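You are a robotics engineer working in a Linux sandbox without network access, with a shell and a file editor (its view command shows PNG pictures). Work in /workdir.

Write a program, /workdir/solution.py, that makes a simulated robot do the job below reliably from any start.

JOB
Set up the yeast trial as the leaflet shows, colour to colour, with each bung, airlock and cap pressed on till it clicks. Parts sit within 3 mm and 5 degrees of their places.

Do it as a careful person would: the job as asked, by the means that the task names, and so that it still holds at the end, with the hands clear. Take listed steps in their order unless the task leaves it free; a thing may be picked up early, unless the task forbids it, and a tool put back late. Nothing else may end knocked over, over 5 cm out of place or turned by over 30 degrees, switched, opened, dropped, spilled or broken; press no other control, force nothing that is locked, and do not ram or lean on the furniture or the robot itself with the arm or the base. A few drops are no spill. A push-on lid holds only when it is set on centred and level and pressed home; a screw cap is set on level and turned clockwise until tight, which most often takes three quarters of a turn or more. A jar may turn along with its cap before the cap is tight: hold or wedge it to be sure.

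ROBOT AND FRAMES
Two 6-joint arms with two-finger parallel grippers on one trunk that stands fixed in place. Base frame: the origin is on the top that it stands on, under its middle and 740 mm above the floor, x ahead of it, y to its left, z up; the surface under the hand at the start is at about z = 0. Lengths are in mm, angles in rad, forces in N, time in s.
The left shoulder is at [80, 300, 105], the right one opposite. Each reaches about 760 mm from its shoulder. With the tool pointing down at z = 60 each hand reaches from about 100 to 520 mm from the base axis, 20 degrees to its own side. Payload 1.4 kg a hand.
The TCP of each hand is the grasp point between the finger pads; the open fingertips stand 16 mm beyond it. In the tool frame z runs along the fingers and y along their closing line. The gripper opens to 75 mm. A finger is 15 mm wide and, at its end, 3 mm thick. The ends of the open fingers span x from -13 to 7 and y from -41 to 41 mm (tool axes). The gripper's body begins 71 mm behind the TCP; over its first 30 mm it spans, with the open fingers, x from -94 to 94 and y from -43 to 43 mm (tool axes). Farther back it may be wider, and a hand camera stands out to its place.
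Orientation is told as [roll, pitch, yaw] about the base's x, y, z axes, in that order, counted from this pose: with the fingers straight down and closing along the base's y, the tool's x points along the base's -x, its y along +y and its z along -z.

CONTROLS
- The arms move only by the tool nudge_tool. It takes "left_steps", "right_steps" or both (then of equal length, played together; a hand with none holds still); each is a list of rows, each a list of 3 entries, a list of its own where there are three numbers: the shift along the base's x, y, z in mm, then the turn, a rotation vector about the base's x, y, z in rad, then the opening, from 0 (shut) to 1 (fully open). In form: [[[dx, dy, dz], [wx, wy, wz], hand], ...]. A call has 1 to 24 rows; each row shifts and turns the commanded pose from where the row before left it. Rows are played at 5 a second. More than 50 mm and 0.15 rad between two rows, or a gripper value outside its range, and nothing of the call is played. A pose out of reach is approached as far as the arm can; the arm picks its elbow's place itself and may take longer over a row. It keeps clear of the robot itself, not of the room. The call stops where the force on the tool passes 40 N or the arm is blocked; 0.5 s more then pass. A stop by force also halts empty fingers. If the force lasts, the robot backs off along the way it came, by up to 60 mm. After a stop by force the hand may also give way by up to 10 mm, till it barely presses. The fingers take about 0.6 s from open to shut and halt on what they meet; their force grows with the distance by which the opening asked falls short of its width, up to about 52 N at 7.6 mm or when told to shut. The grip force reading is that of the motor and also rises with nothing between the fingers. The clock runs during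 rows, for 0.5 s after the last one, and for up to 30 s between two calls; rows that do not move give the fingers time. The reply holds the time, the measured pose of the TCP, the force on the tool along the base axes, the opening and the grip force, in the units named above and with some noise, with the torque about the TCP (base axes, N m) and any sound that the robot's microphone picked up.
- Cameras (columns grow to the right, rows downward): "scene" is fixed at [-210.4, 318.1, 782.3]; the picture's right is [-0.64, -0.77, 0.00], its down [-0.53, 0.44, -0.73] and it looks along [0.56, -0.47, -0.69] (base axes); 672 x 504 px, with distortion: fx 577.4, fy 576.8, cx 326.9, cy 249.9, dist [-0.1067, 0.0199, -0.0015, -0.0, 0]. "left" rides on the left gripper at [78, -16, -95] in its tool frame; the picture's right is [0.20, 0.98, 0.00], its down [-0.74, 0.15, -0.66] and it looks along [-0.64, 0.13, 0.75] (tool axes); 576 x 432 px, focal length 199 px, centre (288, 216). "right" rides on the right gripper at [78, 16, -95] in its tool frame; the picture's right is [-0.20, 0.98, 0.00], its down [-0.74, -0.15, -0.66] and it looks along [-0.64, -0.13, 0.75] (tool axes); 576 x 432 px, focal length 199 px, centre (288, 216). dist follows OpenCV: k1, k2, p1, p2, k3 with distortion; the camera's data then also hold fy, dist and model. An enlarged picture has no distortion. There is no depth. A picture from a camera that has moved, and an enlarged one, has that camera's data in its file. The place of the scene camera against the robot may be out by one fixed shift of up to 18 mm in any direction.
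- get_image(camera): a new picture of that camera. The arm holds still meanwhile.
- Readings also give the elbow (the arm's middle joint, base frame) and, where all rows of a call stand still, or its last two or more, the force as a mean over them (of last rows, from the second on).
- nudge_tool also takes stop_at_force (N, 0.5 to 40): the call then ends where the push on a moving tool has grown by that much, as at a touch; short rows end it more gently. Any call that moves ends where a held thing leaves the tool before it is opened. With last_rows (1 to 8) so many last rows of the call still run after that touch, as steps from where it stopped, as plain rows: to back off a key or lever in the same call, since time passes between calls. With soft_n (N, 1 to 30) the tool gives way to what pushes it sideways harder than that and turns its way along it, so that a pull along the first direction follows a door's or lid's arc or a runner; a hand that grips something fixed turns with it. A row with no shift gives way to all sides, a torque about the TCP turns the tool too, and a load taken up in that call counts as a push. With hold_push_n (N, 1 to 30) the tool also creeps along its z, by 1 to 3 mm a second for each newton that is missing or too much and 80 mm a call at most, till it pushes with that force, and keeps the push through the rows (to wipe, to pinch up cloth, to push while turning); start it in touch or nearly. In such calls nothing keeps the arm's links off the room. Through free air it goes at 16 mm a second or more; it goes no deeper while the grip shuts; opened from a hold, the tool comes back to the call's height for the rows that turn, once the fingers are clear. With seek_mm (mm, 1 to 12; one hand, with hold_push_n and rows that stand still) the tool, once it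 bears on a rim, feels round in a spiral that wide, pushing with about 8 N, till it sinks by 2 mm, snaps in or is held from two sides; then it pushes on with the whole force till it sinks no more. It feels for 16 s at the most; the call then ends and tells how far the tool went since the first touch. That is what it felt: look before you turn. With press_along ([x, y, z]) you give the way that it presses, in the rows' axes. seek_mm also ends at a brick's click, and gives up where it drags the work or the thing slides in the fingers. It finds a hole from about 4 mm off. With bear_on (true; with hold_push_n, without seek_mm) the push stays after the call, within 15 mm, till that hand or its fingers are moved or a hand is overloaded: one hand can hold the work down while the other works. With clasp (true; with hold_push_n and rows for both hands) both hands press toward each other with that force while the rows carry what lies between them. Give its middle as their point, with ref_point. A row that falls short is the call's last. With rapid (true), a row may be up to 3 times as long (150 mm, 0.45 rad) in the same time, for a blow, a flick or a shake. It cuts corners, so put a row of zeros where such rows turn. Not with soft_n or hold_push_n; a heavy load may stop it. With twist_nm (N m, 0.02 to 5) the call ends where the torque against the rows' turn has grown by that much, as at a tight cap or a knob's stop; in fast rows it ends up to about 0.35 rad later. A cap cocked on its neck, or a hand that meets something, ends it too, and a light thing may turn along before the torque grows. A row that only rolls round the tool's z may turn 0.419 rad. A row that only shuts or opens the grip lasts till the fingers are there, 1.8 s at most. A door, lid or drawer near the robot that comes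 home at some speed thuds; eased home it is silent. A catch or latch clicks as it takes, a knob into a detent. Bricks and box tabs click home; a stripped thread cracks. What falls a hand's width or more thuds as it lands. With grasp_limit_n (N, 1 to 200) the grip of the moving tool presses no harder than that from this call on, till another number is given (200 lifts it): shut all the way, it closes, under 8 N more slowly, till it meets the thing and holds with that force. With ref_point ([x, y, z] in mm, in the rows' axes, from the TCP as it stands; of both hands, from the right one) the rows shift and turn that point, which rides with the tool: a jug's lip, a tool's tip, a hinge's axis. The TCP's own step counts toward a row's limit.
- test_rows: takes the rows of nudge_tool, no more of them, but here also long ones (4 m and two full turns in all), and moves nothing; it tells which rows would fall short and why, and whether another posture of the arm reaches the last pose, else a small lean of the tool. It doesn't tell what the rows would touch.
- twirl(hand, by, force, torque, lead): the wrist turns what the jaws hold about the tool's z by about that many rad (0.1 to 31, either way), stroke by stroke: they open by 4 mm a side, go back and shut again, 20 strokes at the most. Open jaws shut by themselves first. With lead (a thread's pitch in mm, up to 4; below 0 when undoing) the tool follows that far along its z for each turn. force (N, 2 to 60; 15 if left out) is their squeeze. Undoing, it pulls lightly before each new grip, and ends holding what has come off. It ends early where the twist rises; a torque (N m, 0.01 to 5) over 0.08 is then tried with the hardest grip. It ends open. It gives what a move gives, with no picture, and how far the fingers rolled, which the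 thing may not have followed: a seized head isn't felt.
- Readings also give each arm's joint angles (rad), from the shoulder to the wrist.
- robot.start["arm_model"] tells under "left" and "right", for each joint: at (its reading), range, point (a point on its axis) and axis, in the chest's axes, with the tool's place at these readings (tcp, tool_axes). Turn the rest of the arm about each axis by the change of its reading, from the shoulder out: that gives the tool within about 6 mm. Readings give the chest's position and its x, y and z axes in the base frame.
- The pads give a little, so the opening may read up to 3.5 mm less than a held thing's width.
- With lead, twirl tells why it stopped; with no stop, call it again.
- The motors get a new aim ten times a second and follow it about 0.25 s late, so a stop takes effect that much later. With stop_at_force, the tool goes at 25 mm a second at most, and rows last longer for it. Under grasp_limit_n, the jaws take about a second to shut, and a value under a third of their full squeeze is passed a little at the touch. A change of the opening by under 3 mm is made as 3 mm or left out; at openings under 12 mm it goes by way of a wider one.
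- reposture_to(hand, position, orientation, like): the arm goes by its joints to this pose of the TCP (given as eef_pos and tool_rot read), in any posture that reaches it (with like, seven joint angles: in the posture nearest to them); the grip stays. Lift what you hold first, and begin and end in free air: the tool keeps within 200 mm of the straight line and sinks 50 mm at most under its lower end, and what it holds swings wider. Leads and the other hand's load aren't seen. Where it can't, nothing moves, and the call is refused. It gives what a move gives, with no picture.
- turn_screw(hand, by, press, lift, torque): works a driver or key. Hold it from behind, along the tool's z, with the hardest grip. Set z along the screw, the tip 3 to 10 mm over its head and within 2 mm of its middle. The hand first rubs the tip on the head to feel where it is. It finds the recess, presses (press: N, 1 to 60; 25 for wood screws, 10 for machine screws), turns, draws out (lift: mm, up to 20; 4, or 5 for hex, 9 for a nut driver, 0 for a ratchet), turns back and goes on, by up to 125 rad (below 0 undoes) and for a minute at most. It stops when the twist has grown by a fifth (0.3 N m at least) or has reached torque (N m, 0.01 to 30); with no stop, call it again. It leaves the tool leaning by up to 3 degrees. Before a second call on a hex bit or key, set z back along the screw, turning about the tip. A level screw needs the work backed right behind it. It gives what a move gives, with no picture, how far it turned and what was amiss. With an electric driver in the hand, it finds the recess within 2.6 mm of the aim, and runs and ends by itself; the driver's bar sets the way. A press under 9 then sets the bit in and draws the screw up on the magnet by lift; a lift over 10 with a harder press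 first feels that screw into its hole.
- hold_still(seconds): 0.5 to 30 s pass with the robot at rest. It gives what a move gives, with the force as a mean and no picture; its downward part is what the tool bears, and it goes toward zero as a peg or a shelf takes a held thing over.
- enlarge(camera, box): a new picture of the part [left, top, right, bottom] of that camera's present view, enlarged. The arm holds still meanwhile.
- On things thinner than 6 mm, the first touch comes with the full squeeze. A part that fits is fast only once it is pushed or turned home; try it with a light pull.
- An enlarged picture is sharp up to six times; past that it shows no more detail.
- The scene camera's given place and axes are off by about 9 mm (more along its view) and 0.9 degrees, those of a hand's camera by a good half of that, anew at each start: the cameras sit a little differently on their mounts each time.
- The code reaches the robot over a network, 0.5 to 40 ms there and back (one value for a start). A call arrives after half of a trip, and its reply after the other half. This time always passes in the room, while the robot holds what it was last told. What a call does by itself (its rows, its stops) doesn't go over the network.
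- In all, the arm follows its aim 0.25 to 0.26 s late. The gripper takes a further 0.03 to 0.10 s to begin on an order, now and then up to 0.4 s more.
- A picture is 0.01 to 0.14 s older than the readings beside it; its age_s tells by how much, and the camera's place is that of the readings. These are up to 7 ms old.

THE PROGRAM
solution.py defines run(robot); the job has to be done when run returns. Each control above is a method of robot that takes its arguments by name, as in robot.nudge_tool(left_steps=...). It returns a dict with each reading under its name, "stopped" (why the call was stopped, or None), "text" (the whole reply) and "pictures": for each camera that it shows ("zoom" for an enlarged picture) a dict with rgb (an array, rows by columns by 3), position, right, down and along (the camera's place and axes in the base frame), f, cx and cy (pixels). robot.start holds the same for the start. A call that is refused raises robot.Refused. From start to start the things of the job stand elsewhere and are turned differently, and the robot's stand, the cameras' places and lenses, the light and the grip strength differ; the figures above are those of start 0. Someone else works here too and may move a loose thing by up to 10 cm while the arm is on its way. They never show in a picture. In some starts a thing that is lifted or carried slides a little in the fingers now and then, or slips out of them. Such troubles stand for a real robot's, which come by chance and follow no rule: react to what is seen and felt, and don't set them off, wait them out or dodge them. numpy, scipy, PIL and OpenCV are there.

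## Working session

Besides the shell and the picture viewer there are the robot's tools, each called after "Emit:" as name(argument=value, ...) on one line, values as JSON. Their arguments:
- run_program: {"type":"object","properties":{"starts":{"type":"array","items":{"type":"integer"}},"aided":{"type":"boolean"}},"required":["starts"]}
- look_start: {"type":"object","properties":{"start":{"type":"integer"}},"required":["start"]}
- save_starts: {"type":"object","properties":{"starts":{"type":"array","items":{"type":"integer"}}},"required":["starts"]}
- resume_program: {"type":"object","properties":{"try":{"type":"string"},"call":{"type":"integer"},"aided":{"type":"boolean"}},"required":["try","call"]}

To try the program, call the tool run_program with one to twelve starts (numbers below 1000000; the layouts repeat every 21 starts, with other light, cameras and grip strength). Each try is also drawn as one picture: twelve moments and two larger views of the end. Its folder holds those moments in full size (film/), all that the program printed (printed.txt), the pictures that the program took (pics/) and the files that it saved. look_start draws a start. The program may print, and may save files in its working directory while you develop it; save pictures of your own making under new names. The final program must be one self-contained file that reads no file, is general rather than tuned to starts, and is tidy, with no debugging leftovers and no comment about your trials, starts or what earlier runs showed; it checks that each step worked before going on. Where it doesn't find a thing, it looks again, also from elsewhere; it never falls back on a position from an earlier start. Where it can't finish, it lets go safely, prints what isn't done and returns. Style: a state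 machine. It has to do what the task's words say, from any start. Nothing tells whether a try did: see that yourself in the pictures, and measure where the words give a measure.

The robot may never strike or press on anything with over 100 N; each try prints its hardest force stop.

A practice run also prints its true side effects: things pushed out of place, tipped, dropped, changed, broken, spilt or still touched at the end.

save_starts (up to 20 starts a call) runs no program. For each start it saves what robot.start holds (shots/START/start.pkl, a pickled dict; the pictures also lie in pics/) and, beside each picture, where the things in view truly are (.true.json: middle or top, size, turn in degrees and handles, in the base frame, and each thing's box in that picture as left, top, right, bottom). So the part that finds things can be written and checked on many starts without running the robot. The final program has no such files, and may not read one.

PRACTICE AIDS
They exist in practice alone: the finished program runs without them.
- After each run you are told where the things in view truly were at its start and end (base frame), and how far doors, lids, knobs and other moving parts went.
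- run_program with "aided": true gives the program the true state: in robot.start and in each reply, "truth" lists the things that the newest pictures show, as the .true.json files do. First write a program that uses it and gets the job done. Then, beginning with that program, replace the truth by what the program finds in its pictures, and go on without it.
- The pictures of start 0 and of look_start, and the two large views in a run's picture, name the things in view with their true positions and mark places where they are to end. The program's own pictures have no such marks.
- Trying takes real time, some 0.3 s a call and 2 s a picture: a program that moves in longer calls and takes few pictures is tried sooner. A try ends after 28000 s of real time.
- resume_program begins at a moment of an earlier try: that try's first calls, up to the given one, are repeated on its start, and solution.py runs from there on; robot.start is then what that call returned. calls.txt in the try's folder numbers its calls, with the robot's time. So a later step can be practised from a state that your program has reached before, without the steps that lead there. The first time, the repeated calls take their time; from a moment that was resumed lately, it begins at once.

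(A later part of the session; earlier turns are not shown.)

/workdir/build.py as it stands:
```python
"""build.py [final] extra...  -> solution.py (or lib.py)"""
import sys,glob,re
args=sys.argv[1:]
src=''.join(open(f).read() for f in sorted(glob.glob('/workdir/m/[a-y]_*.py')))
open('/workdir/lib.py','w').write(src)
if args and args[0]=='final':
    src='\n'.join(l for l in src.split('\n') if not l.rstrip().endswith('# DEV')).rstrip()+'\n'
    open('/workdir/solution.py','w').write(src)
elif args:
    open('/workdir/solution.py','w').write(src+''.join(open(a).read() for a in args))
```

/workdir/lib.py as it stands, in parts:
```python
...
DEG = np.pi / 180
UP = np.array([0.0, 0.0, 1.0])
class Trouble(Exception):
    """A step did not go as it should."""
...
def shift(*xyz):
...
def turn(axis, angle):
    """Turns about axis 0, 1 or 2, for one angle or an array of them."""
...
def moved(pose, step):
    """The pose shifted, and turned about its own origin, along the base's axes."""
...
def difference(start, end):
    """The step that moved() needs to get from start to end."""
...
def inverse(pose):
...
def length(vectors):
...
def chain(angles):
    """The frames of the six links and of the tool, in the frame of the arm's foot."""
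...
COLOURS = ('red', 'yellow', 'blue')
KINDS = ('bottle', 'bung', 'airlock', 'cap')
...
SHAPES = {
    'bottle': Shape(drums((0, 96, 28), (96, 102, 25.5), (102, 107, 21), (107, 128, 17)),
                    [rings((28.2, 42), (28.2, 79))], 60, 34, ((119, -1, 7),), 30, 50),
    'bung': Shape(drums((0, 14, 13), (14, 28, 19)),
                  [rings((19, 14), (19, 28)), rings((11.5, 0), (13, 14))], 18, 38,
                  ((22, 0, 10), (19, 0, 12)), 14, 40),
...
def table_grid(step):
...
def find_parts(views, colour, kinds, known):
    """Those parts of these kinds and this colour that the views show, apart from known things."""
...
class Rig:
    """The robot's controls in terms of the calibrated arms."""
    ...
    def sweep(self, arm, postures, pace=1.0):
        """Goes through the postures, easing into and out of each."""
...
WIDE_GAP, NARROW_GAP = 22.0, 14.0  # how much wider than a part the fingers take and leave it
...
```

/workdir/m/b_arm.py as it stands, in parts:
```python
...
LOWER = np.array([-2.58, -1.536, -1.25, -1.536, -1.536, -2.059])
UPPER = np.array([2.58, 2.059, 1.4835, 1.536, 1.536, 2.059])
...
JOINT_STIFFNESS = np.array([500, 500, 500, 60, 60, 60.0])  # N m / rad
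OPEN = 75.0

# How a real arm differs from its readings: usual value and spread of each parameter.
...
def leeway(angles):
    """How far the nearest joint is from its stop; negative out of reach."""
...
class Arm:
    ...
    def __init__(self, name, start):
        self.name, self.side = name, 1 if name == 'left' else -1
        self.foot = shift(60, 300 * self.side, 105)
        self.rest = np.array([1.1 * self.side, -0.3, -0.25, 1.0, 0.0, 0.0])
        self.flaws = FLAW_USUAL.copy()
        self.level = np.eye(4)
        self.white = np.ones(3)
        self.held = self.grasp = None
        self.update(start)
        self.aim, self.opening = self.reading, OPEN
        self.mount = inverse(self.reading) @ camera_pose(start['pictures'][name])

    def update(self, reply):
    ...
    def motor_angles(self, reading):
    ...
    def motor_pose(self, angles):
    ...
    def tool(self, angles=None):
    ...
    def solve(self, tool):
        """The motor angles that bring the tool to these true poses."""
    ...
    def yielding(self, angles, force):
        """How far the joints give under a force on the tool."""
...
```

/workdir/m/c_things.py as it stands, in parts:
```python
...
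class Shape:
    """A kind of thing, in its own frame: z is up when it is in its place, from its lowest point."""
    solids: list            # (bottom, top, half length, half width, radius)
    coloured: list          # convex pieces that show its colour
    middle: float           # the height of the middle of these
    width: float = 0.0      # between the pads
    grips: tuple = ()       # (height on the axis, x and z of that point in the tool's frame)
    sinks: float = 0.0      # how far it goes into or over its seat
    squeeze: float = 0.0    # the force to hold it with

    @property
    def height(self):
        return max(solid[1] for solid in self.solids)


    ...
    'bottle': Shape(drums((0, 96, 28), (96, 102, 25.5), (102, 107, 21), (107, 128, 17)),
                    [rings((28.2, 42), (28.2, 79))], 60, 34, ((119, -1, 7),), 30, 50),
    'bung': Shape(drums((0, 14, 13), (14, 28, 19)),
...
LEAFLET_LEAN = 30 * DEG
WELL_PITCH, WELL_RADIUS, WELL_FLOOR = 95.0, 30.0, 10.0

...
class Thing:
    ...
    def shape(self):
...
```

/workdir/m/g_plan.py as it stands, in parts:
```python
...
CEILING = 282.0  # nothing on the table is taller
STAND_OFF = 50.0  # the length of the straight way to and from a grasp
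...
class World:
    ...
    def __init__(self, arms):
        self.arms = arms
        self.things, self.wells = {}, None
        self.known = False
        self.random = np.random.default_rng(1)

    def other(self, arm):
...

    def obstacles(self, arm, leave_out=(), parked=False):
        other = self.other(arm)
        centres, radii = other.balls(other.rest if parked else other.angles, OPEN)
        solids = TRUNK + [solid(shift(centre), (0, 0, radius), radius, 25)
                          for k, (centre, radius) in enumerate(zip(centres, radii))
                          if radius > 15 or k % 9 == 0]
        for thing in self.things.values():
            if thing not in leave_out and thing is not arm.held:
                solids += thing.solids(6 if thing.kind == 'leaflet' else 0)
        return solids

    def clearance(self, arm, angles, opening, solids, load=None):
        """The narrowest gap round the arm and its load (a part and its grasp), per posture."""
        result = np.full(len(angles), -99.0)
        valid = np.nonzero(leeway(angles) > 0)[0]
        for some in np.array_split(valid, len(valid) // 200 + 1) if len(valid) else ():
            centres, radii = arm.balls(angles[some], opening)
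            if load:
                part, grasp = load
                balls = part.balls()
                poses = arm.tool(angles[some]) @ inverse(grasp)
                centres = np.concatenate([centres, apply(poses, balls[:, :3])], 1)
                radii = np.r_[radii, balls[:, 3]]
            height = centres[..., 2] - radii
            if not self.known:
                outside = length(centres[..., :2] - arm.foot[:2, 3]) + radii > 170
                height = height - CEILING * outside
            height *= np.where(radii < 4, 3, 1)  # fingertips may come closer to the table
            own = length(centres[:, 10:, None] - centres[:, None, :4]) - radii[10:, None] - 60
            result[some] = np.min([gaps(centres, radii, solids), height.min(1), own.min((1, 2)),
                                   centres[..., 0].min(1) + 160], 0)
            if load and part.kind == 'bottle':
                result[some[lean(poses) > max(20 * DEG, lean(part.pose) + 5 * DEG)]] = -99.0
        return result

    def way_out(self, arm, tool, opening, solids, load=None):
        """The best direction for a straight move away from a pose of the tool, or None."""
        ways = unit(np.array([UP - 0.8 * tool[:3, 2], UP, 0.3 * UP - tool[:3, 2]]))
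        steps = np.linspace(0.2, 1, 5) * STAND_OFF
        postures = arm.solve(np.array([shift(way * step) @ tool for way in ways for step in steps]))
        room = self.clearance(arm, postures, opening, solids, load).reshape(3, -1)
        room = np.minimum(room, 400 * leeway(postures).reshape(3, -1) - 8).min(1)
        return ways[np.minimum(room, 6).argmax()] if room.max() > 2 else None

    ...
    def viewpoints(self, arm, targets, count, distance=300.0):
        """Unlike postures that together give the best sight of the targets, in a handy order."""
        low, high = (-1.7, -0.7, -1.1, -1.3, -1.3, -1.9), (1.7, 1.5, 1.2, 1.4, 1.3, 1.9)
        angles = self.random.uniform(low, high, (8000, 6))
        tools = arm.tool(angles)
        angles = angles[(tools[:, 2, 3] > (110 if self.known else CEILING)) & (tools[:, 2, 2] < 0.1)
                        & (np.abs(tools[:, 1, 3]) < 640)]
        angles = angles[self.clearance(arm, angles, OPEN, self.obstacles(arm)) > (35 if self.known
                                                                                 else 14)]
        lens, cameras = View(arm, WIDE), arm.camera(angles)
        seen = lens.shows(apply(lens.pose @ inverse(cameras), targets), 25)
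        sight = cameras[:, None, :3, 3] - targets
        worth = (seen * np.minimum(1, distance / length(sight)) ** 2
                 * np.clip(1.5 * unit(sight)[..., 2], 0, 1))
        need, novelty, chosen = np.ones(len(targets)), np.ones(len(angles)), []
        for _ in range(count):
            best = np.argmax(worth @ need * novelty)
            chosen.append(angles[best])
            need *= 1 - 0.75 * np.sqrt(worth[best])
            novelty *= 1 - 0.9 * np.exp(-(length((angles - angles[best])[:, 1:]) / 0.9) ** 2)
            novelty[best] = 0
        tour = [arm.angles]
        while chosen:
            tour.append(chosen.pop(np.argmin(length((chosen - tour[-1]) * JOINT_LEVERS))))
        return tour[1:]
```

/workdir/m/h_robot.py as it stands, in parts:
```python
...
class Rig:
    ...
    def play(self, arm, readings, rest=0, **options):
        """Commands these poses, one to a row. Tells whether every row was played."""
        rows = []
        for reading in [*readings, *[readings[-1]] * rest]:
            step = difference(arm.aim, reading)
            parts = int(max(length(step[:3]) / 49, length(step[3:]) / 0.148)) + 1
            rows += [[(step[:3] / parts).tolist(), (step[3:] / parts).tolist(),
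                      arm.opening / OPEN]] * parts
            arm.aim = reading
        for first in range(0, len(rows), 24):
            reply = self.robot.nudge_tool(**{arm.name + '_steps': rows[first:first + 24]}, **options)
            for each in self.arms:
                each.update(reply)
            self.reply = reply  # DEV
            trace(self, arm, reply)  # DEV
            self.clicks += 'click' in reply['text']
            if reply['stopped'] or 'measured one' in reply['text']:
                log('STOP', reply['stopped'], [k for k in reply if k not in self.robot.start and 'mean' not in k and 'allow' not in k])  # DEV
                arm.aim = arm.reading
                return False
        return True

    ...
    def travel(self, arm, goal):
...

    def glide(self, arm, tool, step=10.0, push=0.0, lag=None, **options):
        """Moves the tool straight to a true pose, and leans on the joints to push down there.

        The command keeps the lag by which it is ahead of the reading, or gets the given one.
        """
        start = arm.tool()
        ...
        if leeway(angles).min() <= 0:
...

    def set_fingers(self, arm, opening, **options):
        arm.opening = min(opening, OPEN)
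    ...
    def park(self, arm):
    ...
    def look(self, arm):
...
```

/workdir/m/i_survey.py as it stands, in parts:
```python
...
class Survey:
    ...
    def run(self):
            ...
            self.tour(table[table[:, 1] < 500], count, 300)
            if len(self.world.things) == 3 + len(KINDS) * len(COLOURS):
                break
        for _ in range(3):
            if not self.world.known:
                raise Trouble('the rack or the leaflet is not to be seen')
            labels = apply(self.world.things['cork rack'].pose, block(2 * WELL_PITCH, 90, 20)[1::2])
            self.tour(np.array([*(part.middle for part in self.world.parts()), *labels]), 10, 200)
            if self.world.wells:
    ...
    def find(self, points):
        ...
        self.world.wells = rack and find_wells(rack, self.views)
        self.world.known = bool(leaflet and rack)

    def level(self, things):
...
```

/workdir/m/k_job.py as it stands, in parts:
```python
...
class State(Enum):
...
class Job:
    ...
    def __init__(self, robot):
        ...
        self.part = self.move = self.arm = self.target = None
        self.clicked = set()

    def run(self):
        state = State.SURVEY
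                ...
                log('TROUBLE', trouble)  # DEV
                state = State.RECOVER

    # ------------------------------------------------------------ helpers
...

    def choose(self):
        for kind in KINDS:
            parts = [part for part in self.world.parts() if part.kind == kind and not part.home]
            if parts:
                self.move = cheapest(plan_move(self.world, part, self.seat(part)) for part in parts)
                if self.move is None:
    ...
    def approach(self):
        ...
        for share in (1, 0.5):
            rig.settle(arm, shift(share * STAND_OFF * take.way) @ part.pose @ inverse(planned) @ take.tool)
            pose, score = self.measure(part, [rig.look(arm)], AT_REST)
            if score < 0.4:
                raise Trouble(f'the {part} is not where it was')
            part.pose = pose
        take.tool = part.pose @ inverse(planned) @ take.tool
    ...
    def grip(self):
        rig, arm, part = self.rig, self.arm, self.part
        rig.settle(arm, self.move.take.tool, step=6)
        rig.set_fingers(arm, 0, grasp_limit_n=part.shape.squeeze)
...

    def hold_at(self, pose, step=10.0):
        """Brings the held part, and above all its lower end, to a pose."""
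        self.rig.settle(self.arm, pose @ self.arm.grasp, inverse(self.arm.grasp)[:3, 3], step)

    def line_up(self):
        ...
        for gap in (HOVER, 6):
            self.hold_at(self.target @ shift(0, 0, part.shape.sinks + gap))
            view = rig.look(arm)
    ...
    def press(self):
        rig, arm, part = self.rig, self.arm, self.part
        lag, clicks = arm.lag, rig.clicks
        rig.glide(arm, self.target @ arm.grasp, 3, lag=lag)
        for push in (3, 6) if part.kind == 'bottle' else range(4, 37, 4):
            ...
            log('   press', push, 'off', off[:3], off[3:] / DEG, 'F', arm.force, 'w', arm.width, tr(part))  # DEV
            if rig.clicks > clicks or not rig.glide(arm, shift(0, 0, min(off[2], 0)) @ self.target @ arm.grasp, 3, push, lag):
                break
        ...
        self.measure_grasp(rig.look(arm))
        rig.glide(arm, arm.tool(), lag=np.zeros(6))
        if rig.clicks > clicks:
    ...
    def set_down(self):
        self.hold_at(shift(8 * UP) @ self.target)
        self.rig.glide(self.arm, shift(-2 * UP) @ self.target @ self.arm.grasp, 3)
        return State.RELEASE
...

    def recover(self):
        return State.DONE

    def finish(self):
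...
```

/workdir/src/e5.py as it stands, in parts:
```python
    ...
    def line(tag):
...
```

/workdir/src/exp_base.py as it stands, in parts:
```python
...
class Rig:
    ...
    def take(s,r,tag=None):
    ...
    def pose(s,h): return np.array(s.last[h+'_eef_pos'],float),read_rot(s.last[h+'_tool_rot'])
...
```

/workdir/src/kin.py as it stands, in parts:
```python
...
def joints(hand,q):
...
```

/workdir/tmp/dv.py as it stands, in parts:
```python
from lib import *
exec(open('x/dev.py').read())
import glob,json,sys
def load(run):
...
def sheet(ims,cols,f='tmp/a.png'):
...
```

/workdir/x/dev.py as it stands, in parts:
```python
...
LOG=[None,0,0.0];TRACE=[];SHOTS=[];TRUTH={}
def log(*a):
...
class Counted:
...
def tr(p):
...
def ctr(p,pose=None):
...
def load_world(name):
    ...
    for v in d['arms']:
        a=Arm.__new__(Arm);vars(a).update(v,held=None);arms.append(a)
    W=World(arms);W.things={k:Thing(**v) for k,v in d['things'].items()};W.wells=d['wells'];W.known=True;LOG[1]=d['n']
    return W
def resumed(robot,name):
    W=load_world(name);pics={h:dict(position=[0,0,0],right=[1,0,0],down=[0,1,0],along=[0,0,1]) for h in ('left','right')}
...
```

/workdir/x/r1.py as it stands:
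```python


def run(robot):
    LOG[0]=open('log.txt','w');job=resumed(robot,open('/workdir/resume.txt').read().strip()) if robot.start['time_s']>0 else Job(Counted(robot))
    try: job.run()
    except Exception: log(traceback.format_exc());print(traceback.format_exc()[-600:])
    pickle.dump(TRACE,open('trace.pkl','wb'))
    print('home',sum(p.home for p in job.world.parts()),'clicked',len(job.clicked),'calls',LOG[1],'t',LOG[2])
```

```bash
cd /workdir && cat > tmp/plot.py <<'E'
import cv2,numpy as np
COL=[(0,0,255),(0,160,0),(255,0,0),(0,160,200),(200,0,200),(200,160,0),(0,0,0)]
def plot(series,title,w=400,h=260,x=None,dots=False):
    im=np.full((h,w,3),255,'u1');A=np.concatenate([np.ravel(s) for s in series]);lo,hi=np.nanmin(A),np.nanmax(A);hi+=1e-9
    for v in np.unique(np.round(np.linspace(lo,hi,6),max(0,int(1-np.log10(hi-lo))))):
        y=int(h-10-(v-lo)/(hi-lo)*(h-30));cv2.line(im,(0,y),(w,y),(220,220,220));cv2.putText(im,f'{v:g}',(0,y),0,.35,(0,0,0))
    for s,c in zip(series,COL):
        X=np.arange(len(s)) if x is None else np.array(x);P=np.c_[30+(X-X.min())/np.ptp(X)*(w-40),h-10-(np.array(s)-lo)/(hi-lo)*(h-30)].astype(int)
        if not dots: cv2.polylines(im,[P],False,c,1,cv2.LINE_AA)
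        for p in P: cv2.circle(im,p.tolist(),2,c,-1)
    cv2.putText(im,title,(40,12),0,.45,(0,0,0));return im
E
cat > tmp/e1.py <<'E'
from dv import *
from plot import plot
R=pickle.load(open('runs/013_start4/R.pkl','rb'));ims=[]
print(R[0][2],R[0][3]*1000,R[0][2]*1000)
for j in range(6):
    r=[x for x in R if x[0][0]==j];q=np.array([x[1] for x in r]);m=np.array([x[2] for x in r]);J=np.array([x[3] for x in r])
    k=np.abs(J-J[0]).max(0).argmax();sg=np.sign(np.corrcoef(J[:,k],m[:,j])[0,1])
    ims.append(plot([(q[:,j]-q[0,j])/DEG,(m[:,j]-q[0,j])/DEG,(sg*(J[:,k]-J[0,k])+m[0,j]-q[0,j])/DEG],f'J{j+1} {k} {sg}'))
    print(j,'others std',(np.std(np.diff(m,axis=0),0)/DEG/1.4*100).round(),(np.std(np.diff(J,axis=0),0)/DEG/1.4*100).round())
for ax in (12,10):
    r=[x for x in R if x[0][0]==ax];q=np.array([x[1] for x in r]);m=np.array([x[2] for x in r])
    ims.append(plot(list(((q-m)/DEG).T[1:4]),f'lag J2-4 ax{ax}'))
    P=np.array([difference(shift(60,300,105)@chain(x[1])[6],x[4]) for x in r])
    ims.append(plot([P[:,0],P[:,2],P[:,4]/DEG],'err x z pitch'))
sheet(ims,4)
E
./py tmp/e1.py
```

```text
[ 0.2  0.2 -0.1  1.   0.2  0.2] [-176.  215.    0. 1482.  969. 1731. -168.] [176.7 215.6 -89.9 968.6 162.2 166.2]
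0 others std [11.  6. 11.  6.  5.  4.] [11.  6.  0. 11.  3.  5.  3.]
1 others std [ 6. 12. 12.  5.  4.  4.] [ 5. 12.  0. 12.  1.  2.  0.]
2 others std [ 5.  4. 15.  5.  3.  3.] [ 4.  3.  0. 14.  3.  0.  0.]
3 others std [ 7.  7. 17. 20.  5.  4.] [ 6.  5.  0. 16. 18.  5.  0.]
4 others std [ 8.  5. 12.  7. 22.  3.] [ 8.  1.  0.  9.  4. 21.  0.]
5 others std [ 5.  4. 10.  6.  5. 16.] [ 3.  5.  0.  9.  4.  5. 16.]
```

View /workdir/tmp/a.png

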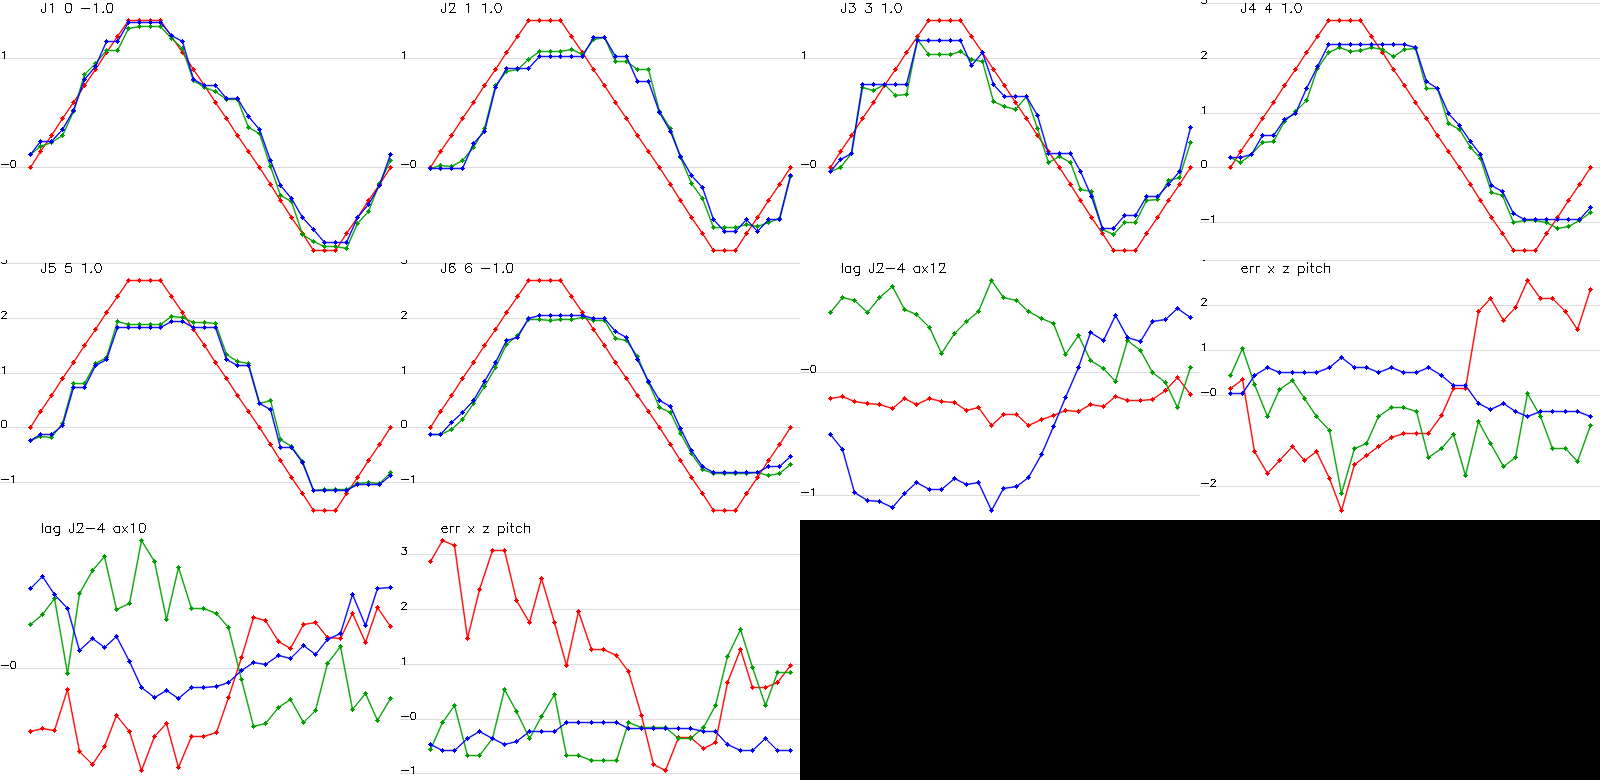

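```bash
cd /workdir && python3 - <<'E'
p='m/b_arm.py';s=open(p).read()
s=s.replace("OPEN = 75.0\n","DRAG = np.array([0.1, 0.25, 0.15, 0.7, 0.7, 0.6]) * DEG  # how far friction holds each joint back\nOPEN = 75.0\n")
s=s.replace("        self.aim, self.opening = self.reading, OPEN\n","""        self.aim, self.opening = self.reading, OPEN
        self.heading = np.zeros(6)  # from -1 to 1: which way the command strains at each joint
""")
s=s.replace('''    @property
    def lag(self):
        return difference(self.reading, self.aim)
''','''    def slack_aim(self):
        """What has to be added to motor angles to command them, if there were no friction."""
        return np.nan_to_num(self.motor_angles(self.aim) - self.angles) - DRAG * self.heading

    def command(self, reading):
        change = np.nan_to_num(self.motor_angles(reading) - self.motor_angles(self.aim))
        self.aim, self.heading = reading, np.clip(self.heading + change / DRAG, -1, 1)
''')
s=s.replace("def slack_aim","def bias")
open(p,'w').write(s)
p='m/h_robot.py';s=open(p).read()
s=s.replace("            arm.aim = reading\n","            arm.command(reading)\n")
s=s.replace("                arm.aim = arm.reading\n","                arm.aim, arm.heading = arm.reading, np.zeros(6)\n")
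a=s.index("    def glide");b=s.index("    def set_fingers")
s=s[:a]+'''    def follow(self, arm, postures, bias=None, push=0.0, **options):
        """Goes through nearby postures, making up for friction, and pushes down with this force."""
        if not leeway(postures).min() > -3 * DEG:
            raise Trouble(f'the {arm.name} arm cannot reach there')
        steps = np.diff([arm.angles, *postures], axis=0)
        heading = np.where(np.abs(postures[-1] - arm.angles) > DRAG / 2, np.sign(steps), arm.heading)
        aims = (postures + (arm.bias() if bias is None else bias) + DRAG * heading
                - arm.yielding(postures, push * UP))
        return self.play(arm, arm.motor_pose(np.clip(aims, LOWER, UPPER)), **options)

    def glide(self, arm, tool, step=10.0, **options):
        """Moves the tool straight to a true pose, by this many millimetres a row."""
        start = arm.tool()
        change = difference(start, tool)
        count = int(max(length(change[:3]) / step, length(change[3:]) / (0.008 * step))) + 1
        poses = np.array([moved(start, change * (k + 1) / count) for k in range(count)])
        return self.follow(arm, arm.solve(poses), **options)

    def settle(self, arm, tool, point=(0, 0, 0), step=10.0, within=0.8):
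        """Brings the tool to a true pose, then trims this point of it with the three big joints."""
        free = self.glide(arm, tool, step)
        if free and length(difference(arm.tool(), tool)[3:]) > 1.2 * DEG:
            free = self.glide(arm, tool, step)
        first = difference(arm.tool(), tool)  # DEV
        for tries in range(5):
            probes = arm.angles + 1e-3 * np.eye(4, 6, -1) * (np.arange(6) < 3)
            places = (arm.tool(probes) @ np.r_[point, 1])[:, :3]
            miss = (tool @ np.r_[point, 1])[:3] - places[0]
            if not free or length(miss * (1, 1, 0.7)) < within:
                break
            slopes = (places[1:] - places[0]) / 1e-3
            trim = np.linalg.solve(slopes @ slopes.T + 300 * np.eye(3), slopes @ miss)
            free = self.follow(arm, arm.angles + np.r_[0.8 * trim, 0, 0, 0][None])
        log('   settle', first[:3], first[3:] / DEG, tries, miss, difference(arm.tool(), tool)[3:] / DEG)  # DEV
        if not free:
            raise Trouble(f'the {arm.name} hand met something')

'''+s[b:]
s=s.replace("probes = arm.angles + 1e-3 * np.eye(4, 6, -1) * (np.arange(6) < 3)","probes = arm.angles + 1e-3 * np.eye(4, 6, -1)")
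open(p,'w').write(s)
p='m/g_plan.py';s=open(p).read()
s=s.replace("400 * leeway(postures).reshape(3, -1) - 8","60 * leeway(postures).reshape(3, -1) - 1")
open(p,'w').write(s)
p='m/c_things.py';s=open(p).read()
s=s.replace("95.0, 30.0, 10.0","95.0, 30.0, 8.0").replace("((119, -1, 7),), 30, 50)","((119, -1, 7),), 32, 50)")
open(p,'w').write(s)
p='m/k_job.py';s=open(p).read()
s=s.replace("lag, clicks = arm.lag, rig.clicks","bias, clicks = arm.bias(), rig.clicks").replace("arm.grasp, 3, lag=lag)","arm.grasp, 3)").replace("arm.grasp, 3, push, lag)","arm.grasp, 3, push=push, bias=bias)").replace("rig.glide(arm, arm.tool(), lag=np.zeros(6))","rig.glide(arm, arm.tool(), bias=bias)")
s=s.replace("@ inverse(planned) @ take.tool)\n","@ inverse(planned) @ take.tool, within=3)\n")
s=s.replace("def hold_at(self, pose, step=10.0):","def hold_at(self, pose, step=10.0, within=0.8):").replace("inverse(self.arm.grasp)[:3, 3], step)","inverse(self.arm.grasp)[:3, 3], step, within)").replace("part.shape.sinks + gap))","part.shape.sinks + gap), within=2)")
open(p,'w').write(s)
p='m/h_robot.py';s=open(p).read()
s=s.replace('''        aims = (postures + (arm.bias() if bias is None else bias) + DRAG * heading
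                - arm.yielding(postures, push * UP))
''','''        aims = postures + (arm.bias() + DRAG * heading if bias is None else bias)
        aims -= arm.yielding(postures, push * UP)
''')
open(p,'w').write(s)
p='x/dev.py';s=open(p).read()
s=s.replace("vars(a).update(v,held=None)","a.heading=np.zeros(6);vars(a).update(v,held=None)").replace("W.wells=d['wells'];","W.wells=d['wells']\n    for w in W.wells.values(): w[2,3]=W.things['cork rack'].pose[2,3]+WELL_FLOOR\n    ")
open(p,'w').write(s)
E
python3 build.py x/dev.py x/r1.py
```

```text
(no output)
```

Emit:
resume_program(try="011_start1", call=100, aided=true)

```text
start 1: the program ran to its end; ended at 280 s after 61 calls; force stops 0; side effects: none; picture: runs/014_start1/film.png
truly, at the start (base frame, mm): red trial bottle middle [516.0, 386.0, 64.0], turned -146.0 degrees; yellow trial bottle middle [497.0, 33.0, 64.0], turned -107.0 degrees; blue trial bottle middle [170.0, 42.0, 64.0], turned 61.0 degrees; red bung middle [423.0, 197.0, 14.0], turned -18.0 degrees; red airlock middle [379.0, -209.0, 17.0], turned -94.0 degrees; red dust cap middle [217.0, -69.0, 8.0], turned 32.0 degrees; yellow bung middle [320.0, 320.0, 14.0], turned 117.0 degrees; yellow airlock middle [226.0, -321.0, 17.0], turned 173.0 degrees; yellow dust cap middle [492.0, -137.0, 8.0], turned -133.0 degrees; blue bung middle [241.0, 343.0, 14.0], turned 56.0 degrees; blue airlock middle [372.0, -285.0, 17.0], turned -60.0 degrees; blue dust cap middle [578.0, -441.0, 8.0], turned -72.0 degrees; airlock stand middle [450.0, -290.0, 14.0], turned -90.0 degrees; leaflet middle [650.0, -23.0, 133.0], turned -90.0 degrees
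truly, at the end (base frame, mm): red trial bottle middle [500.0, 381.0, 64.0], turned -159.0 degrees; yellow trial bottle middle [497.0, 33.0, 64.0], turned -107.0 degrees; blue trial bottle middle [369.0, -96.0, 72.0], turned 31.0 degrees; red airlock middle [379.0, -209.0, 17.0], turned -94.0 degrees; red dust cap middle [217.0, -69.0, 8.0], turned 32.0 degrees; yellow bung middle [320.0, 320.0, 14.0], turned 117.0 degrees; yellow airlock middle [226.0, -321.0, 17.0], turned 173.0 degrees; yellow dust cap middle [492.0, -137.0, 8.0], turned -133.0 degrees; blue bung middle [241.0, 343.0, 14.0], turned 56.0 degrees; blue airlock middle [372.0, -285.0, 17.0], turned -60.0 degrees; blue dust cap middle [578.0, -441.0, 8.0], turned -72.0 degrees; leaflet middle [650.0, -23.0, 133.0], turned -90.0 degrees
home 1 clicked 0 calls 161 t 280.4
```

```bash
cd /workdir && cat runs/014_start1/log.txt | cut -c1-170 | grep -v "^.\{0,12\} [A-Z_]* [a-z]* [a-z]*$"; ls runs/014_start1/pics | tail -4
```

```text
[101 0s] SURVEY 
[101 0s] CHOOSE 
[101 0s]    move blue bottle right seat 3.54 tilt 20.0 [71.4  9.2  3.7 57.6  0.1  4. ]
[106 235s]    settle [ 0.4 -0.4  0.3] [ 0.  -0.1 -0.3] 0 [ 0.4 -0.4  0.3] [ 0.  -0.1 -0.3]
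[108 235s]    measure blue bottle 0.9 [182.   42.6  62.4] lean 0.0 d [-0.2  0.1 -1.3] T0:[170.0, 42.0, 64.0] tilt 0 yaw 61.0
[109 236s]    settle [-0.1  0.5  1. ] [ 0.1 -0.1  0.1] 0 [-0.1  0.5  1. ] [ 0.1 -0.1  0.1]
[111 236s]    measure blue bottle 0.92 [183.9  43.8  61.3] lean 0.0 d [ 1.9  1.2 -1.1] T0:[170.0, 42.0, 64.0] tilt 0 yaw 61.0
[117 241s]    settle [-0.6 -0.2 -1.8] [-0.4 -0.   0.4] 4 [ 0.3 -2.  -1. ] [-0.5  0.1  0.5]
[118 242s]    grip 34.3 50.5 [-0.3  0.2  0.4]
[121 244s]    measure blue bottle 0.88 [178.5  29.7 112.5] lean 0.5 d [-0.1 -1.6  3.6] T0:[166.0, 30.0, 112.0] tilt 1 yaw 61.0
[121 244s]    stance 2.51 [32.2 14.5 -3.3 60.6  3.1 -4.1]
[123 248s]    settle [-0.6  0.   0.3] [-0.  -0.1  0.1] 0 [-0.4 -0.1  0.3] [-0.  -0.1  0.1]
[125 248s]    measure blue bottle 0.88 [383.5 -94.7 118. ] lean 0.2 d [0.9 0.4 0. ] T0:[371.0, -94.0, 117.0] tilt 1 yaw 31.0
[126 248s]    measure cork rack 0.65 [383.9  -0.1  21.2] lean 0.0 d [ 1.6 -0.1  0.9] 
[127 249s]    settle [ 1.3 -0.4  0. ] [-0.2  0.1 -0.1] 0 [ 1.1 -0.8  0. ] [-0.2  0.1 -0.1]
[129 249s]    measure blue bottle 0.89 [382.6 -94.2 111.3] lean 0.2 d [0.1 0.4 0.2] T0:[371.0, -94.0, 110.0] tilt 1 yaw 31.0
[130 249s]    measure cork rack 0.65 [382.9   0.7  21.2] lean 0.0 d [0.6 0.6 0.9] 
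[135 253s]    settle [-0.7 -1.2 -0.4] [-0.3  0.3 -0.1] 4 [ 0.1 -0.6 -0.1] [-0.2  0.3 -0.1]
[136 256s]    press 3 off [-0.7 -0.7  0.8] [-0.1 -0.   0. ] F [ 2.3  0.4 -1.4] w 34.3 T0:[370.0, -96.0, 73.0] tilt 1 yaw 31.0
[137 257s]    press 6 off [-1.  -0.9 -0.1] [-0.   0.1 -0. ] F [0.8 0.3 1.8] w 34.3 T0:[370.0, -96.0, 72.0] tilt 1 yaw 31.0
[138 257s]    pressed 0 off [-1.2 -1.3 -0.8] [-0.   0.1 -0. ] F [-2.5 -1.9  2.6]
[140 257s]    measure blue bottle 0.89 [381.1 -96.1  72.2] lean 0.1 d [-0.8 -0.5 -0.2] T0:[370.0, -96.0, 72.0] tilt 1 yaw 31.0
[145 261s]    measure blue bottle 0.9 [380.5 -96.5  70.7] lean 0.0 d [-2.4 -2.2 -2.6] T0:[369.0, -96.0, 72.0] tilt 0 yaw 31.0
[146 261s]    measure cork rack 0.69 [382.   -0.3  19.3] lean 0.0 d [-0.2 -0.4 -1. ] 
[146 261s]    move red bottle left seat 3.76 tilt 20.0 [ 10.5  38.2 -36.5  70.5   0.   -0.6]
[150 272s]    settle [2.1 1.4 2. ] [ 0.5 -0.8  0.1] 0 [2.1 1.4 2. ] [ 0.5 -0.8  0.1]
[152 272s]    measure red bottle 0.93 [530.6 385.3  61.9] lean 0.0 d [ 1.7 -0.6 -2.1] T0:[516.0, 386.0, 64.0] tilt 0 yaw -146.0
[153 273s]    settle [-0.1 -1.3 -2. ] [-0.4  0.5 -0.4] 0 [-0.1 -1.3 -2. ] [-0.4  0.5 -0.4]
[155 273s]    measure red bottle 0.92 [531.3 386.6  60.9] lean 0.0 d [ 0.7  1.3 -1. ] T0:[516.0, 386.0, 64.0] tilt 0 yaw -146.0
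[159 277s]    settle [-0.7  0.4 -0.7] [0.2 0.6 0. ] 3 [-0.3 -0.2 -0.4] [0.1 0.8 0.2]
[160 278s]    grip 34.6 51.1 [ 0.8 -0.1  2.1]
[161 280s] STOP stopped in row 5 (left hand): the held thing left the tool; the commanded pose is now the measured one ['stopped in row 5 (left hand)']
[161 280s] TROUBLE the red bottle does not come away
183_left.json
183_left.png
184_zoom.json
184_zoom.png
```

```bash
cd /workdir && cat > x/e1.py <<'E'


def run(robot):
    LOG[0]=open('log.txt','w');g=Rig(Counted(robot));a=g.arms[0];R={}
    q0=np.array([10,12,-5,55,10,10])*DEG
    g.sweep(a,[q0]);P0=a.motor_pose(q0);rng=np.random.default_rng(0)
    for mode in ('1','1+0','1+000','4','slow','slow+0','tiny'):
        E=[];P=P0
        for k in range(24):
            N=P0@turn(2,0.02*(k%2)) if mode!='tiny' else P0@turn(2,0.0002*(k%2+1))
            d=difference(P,N)
            rows=[moved(P,d*(i+1)/4) for i in range(4)] if mode=='4' else [N]
            g.play(a,rows,rest=mode.count('0'),**(dict(stop_at_force=30) if 'slow' in mode else {}));P=N
            E.append(a.reading[:3,3]-P0[:3,3])
        E=np.array(E);print(mode,'mean',E.mean(0).round(2).tolist(),'std',E.std(0).round(2).tolist(),'diff',(np.diff(E,axis=0).std(0)/1.41).round(2).tolist())
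E
python3 build.py x/dev.py x/e1.py
```

```text
(no output)
```

Emit:
run_program(starts=[4], aided=true)

```text
start 4: the program ran to its end; ended at 164 s after 169 calls; force stops 0; side effects: none; picture: runs/015_start4/film.png
truly, at the start (base frame, mm): red trial bottle middle [473.0, 71.0, 64.0], turned 106.0 degrees; blue trial bottle middle [587.0, 127.0, 64.0], turned 90.0 degrees; red bung middle [280.0, 86.0, 14.0], turned -132.0 degrees; red airlock middle [358.0, -511.0, 17.0], turned -36.0 degrees; red dust cap middle [592.0, -502.0, 8.0], turned 40.0 degrees; yellow bung middle [260.0, -303.0, 14.0], turned -50.0 degrees; yellow airlock middle [264.0, -406.0, 17.0], turned -106.0 degrees; yellow dust cap middle [380.0, -407.0, 8.0], turned -58.0 degrees; blue bung middle [507.0, -153.0, 14.0], turned 39.0 degrees; blue airlock middle [482.0, -318.0, 17.0], turned -34.0 degrees; blue dust cap middle [218.0, -608.0, 8.0], turned 121.0 degrees; airlock stand middle [450.0, -490.0, 14.0], turned -90.0 degrees; leaflet middle [674.0, -200.0, 133.0], turned -90.0 degrees
truly, at the end (base frame, mm): red trial bottle middle [473.0, 71.0, 64.0], turned 106.0 degrees; blue trial bottle middle [587.0, 127.0, 64.0], turned 90.0 degrees; red bung middle [280.0, 86.0, 14.0], turned -132.0 degrees; red airlock middle [358.0, -511.0, 17.0], turned -36.0 degrees; red dust cap middle [592.0, -502.0, 8.0], turned 40.0 degrees; yellow bung middle [260.0, -303.0, 14.0], turned -50.0 degrees; yellow airlock middle [264.0, -406.0, 17.0], turned -106.0 degrees; yellow dust cap middle [380.0, -407.0, 8.0], turned -58.0 degrees; blue bung middle [507.0, -153.0, 14.0], turned 39.0 degrees; blue airlock middle [482.0, -318.0, 17.0], turned -34.0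 degrees; blue dust cap middle [218.0, -608.0, 8.0], turned 121.0 degrees; airlock stand middle [450.0, -490.0, 14.0], turned -90.0 degrees; leaflet middle [674.0, -200.0, 133.0], turned -90.0 degrees
1 mean [-0.99, -0.7, -1.06] std [0.64, 0.6, 0.67] diff [0.49, 0.45, 0.44]
1+0 mean [-0.83, -1.03, -0.56] std [0.87, 0.66, 0.76] diff [0.48, 0.54, 0.6]
1+000 mean [-0.96, -0.8, -1.19] std [0.99, 0.47, 0.95] diff [0.44, 0.49, 0.56]
4 mean [0.0, -0.63, 0.25] std [0.65, 0.44, 0.8] diff [0.51, 0.48, 0.63]
slow mean [0.41, -0.49, 0.16] std [0.39, 0.39, 0.41] diff [0.37, 0.47, 0.34]
slow+0 mean [-0.55, -0.44, -0.96] std [1.29, 0.47, 0.99] diff [0.35, 0.54, 0.28]
tiny mean [0.05, -0.22, 0.23] std [0.1, 0.5, 0.27] diff [0.07, 0.11, 0.08]
```

```bash
cd /workdir && python3 - <<'E'
p='m/g_plan.py';s=open(p).read()
s=s.replace("        self.known = False\n","        self.doubt = CEILING  # below this height there may be things that are not known\n")
s=s.replace("""            if not self.known:
                outside = length(centres[..., :2] - arm.foot[:2, 3]) + radii > 170
                height = height - CEILING * outside
""","""            height -= self.doubt * (length(centres[..., :2] - arm.foot[:2, 3]) + radii > 170)
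""")
s=s.replace("""        angles = angles[(tools[:, 2, 3] > (110 if self.known else CEILING)) & (tools[:, 2, 2] < 0.1)
                        & (np.abs(tools[:, 1, 3]) < 640)]
        angles = angles[self.clearance(arm, angles, OPEN, self.obstacles(arm)) > (35 if self.known
                                                                                 else 14)]
""","""        angles = angles[(tools[:, 2, 3] > max(110, self.doubt)) & (tools[:, 2, 2] < 0.1)
                        & (np.abs(tools[:, 1, 3]) < 640)]
        room = self.clearance(arm, angles, OPEN, self.obstacles(arm))
        angles = angles[room > (14 if self.doubt == CEILING else 35)]
""")
open(p,'w').write(s)
p='m/i_survey.py';s=open(p).read()
s=s.replace("""            if len(self.world.things) == 3 + len(KINDS) * len(COLOURS):
                break
        for _ in range(3):
            if not self.world.known:
                raise Trouble('the rack or the leaflet is not to be seen')
""","""            if len(self.world.things) == 3 + len(KINDS) * len(COLOURS):
                break
        for _ in range(3):
            if not {'cork rack', 'white leaflet'} <= set(self.world.things):
                raise Trouble('the rack or the leaflet is not to be seen')
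            self.world.doubt = self.world.missing_height()
""")
s=s.replace("        self.world.known = bool(leaflet and rack)\n","")
open(p,'w').write(s)
p='m/g_plan.py';s=open(p).read()
s=s.replace("""    def obstacles(self""","""    def missing(self):
        \"\"\"The kinds and colours of the parts whose place is not known.\"\"\"
        return [(kind, colour) for kind in KINDS for colour in COLOURS
                if f'{colour} {kind}' not in self.things]

    def missing_height(self):
        return max((SHAPES[kind].height for kind, _ in self.missing()), default=0)

    def obstacles(self""")
open(p,'w').write(s)
p='m/h_robot.py';s=open(p).read()
s=s.replace("for tries in range(5):","for tries in range(8):")
open(p,'w').write(s)
p='x/dev.py';s=open(p).read()
s=s.replace("W.known=True","W.doubt=0")
open(p,'w').write(s)
p='tmp/w.py';s=open(p).read()
s=s.replace("W.known=True","W.doubt=0")
open(p,'w').write(s)

p='m/k_job.py';s=open(p).read()
s=s.replace("        self.clicked = set()\n","        self.clicked = set()\n        self.tries, self.last_seen = Counter(), {}\n")
s=s.replace("""                state = State.RECOVER
""","""                self.tries['troubles'] += 1
                state = State.RECOVER if self.tries['troubles'] < 12 else State.DONE
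""")
s=s.replace("""    def choose(self):
""","""    def choose(self):
        if self.world.missing():
            return State.SEARCH
        self.world.doubt = 0
""")
s=s.replace("""                raise Trouble(f'the {part} is not where it was')
""","""                self.lose(part)
                raise Trouble(f'the {part} is not where it was')
""")
s=s.replace("rig.settle(arm, self.move.take.tool, step=6)","rig.settle(arm, self.move.take.tool, step=6, within=1.3)")
s=s.replace("""    def recover(self):
        return State.DONE
""",'''    def lose(self, part):
        self.last_seen[str(part)] = part.middle * (1, 1, 0)
        self.world.things.pop(str(part), None)

    def rise(self, arm, height):
        """Takes the hand up in short straight moves, as far as it has a free way."""
        for _ in range(4):
            way = self.world.way_out(arm, arm.tool(), arm.width, self.world.obstacles(arm))
            if way is None or arm.tool()[2, 3] > height:
                break
            self.rig.glide(arm, shift(STAND_OFF * way) @ arm.tool())

    def recover(self):
        rig, arm, part = self.rig, self.arm, self.part
        if arm.opening == 0:
            if arm.held and arm.width > part.shape.width - 6:
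                return State.DONE
            arm.held = None
            self.lose(part)
            rig.set_fingers(arm, part.shape.width + WIDE_GAP)
        self.rise(arm, 140)
        return State.CHOOSE

    def search(self):
        rig, world = self.rig, self.world
        kind, colour = world.missing()[0]
        name, views = f'{colour} {kind}', []
        world.doubt = world.missing_height()
        table = table_grid(40).reshape(-1, 3)
        away = length(table - self.last_seen.get(name, np.zeros(3)))
        for radius, count in ((110, 3), (300, 5), (2000, 10)):
            targets = table[away < radius]
            for arm in world.arms:
                own = targets[length(targets - arm.foot[:3, 3]) < length(targets - world.other(arm).foot[:3, 3])]
                if len(own) < len(targets) / 3:
                    continue
                rig.park(world.other(arm))
                for posture in world.viewpoints(arm, own, count, 220):
                    rig.travel(arm, posture)
                    views.append(rig.look(arm))
            for part in find_parts(views, colour, [kind], world.things.values()):
                world.things[name] = part
                log('   found', part, ctr(part), tr(part))  # DEV
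                return State.CHOOSE
        return State.FINISH
''')
open(p,'w').write(s)
E
python3 build.py x/dev.py x/r1.py
```

```text
(no output)
```

Emit:
resume_program(try="011_start1", call=100, aided=true)

```text
start 1: the program ran to its end; ended at 719 s after 391 calls; force stops 0; side effects: al bung red is still touched; picture: runs/016_start1/film.png
truly, at the start (base frame, mm): red trial bottle middle [516.0, 386.0, 64.0], turned -146.0 degrees; yellow trial bottle middle [497.0, 33.0, 64.0], turned -107.0 degrees; blue trial bottle middle [170.0, 42.0, 64.0], turned 61.0 degrees; red bung middle [423.0, 197.0, 14.0], turned -18.0 degrees; red airlock middle [379.0, -209.0, 17.0], turned -94.0 degrees; red dust cap middle [217.0, -69.0, 8.0], turned 32.0 degrees; yellow bung middle [320.0, 320.0, 14.0], turned 117.0 degrees; yellow airlock middle [226.0, -321.0, 17.0], turned 173.0 degrees; yellow dust cap middle [492.0, -137.0, 8.0], turned -133.0 degrees; blue bung middle [241.0, 343.0, 14.0], turned 56.0 degrees; blue airlock middle [372.0, -285.0, 17.0], turned -60.0 degrees; blue dust cap middle [578.0, -441.0, 8.0], turned -72.0 degrees; airlock stand middle [450.0, -290.0, 14.0], turned -90.0 degrees; leaflet middle [650.0, -23.0, 133.0], turned -90.0 degrees
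truly, at the end (base frame, mm): red trial bottle middle [369.0, 96.0, 72.0], turned 173.0 degrees; yellow trial bottle middle [368.0, 2.0, 72.0], turned -137.0 degrees; blue trial bottle middle [369.0, -96.0, 72.0], turned 32.0 degrees; red bung middle [427.0, 194.0, 14.0], turned -24.0 degrees; red airlock middle [379.0, -209.0, 17.0], turned -94.0 degrees; red dust cap middle [217.0, -69.0, 8.0], turned 32.0 degrees; yellow bung middle [320.0, 320.0, 14.0], turned 117.0 degrees; yellow airlock middle [226.0, -321.0, 17.0], turned 173.0 degrees; yellow dust cap middle [492.0, -137.0, 8.0], turned -133.0 degrees; blue bung middle [241.0, 343.0, 14.0], turned 56.0 degrees; blue airlock middle [372.0, -285.0, 17.0], turned -60.0 degrees; blue dust cap middle [578.0, -441.0, 8.0], turned -72.0 degrees; leaflet middle [650.0, -23.0, 133.0], turned -90.0 degrees
home 3 clicked 0 calls 491 t 718.9
```

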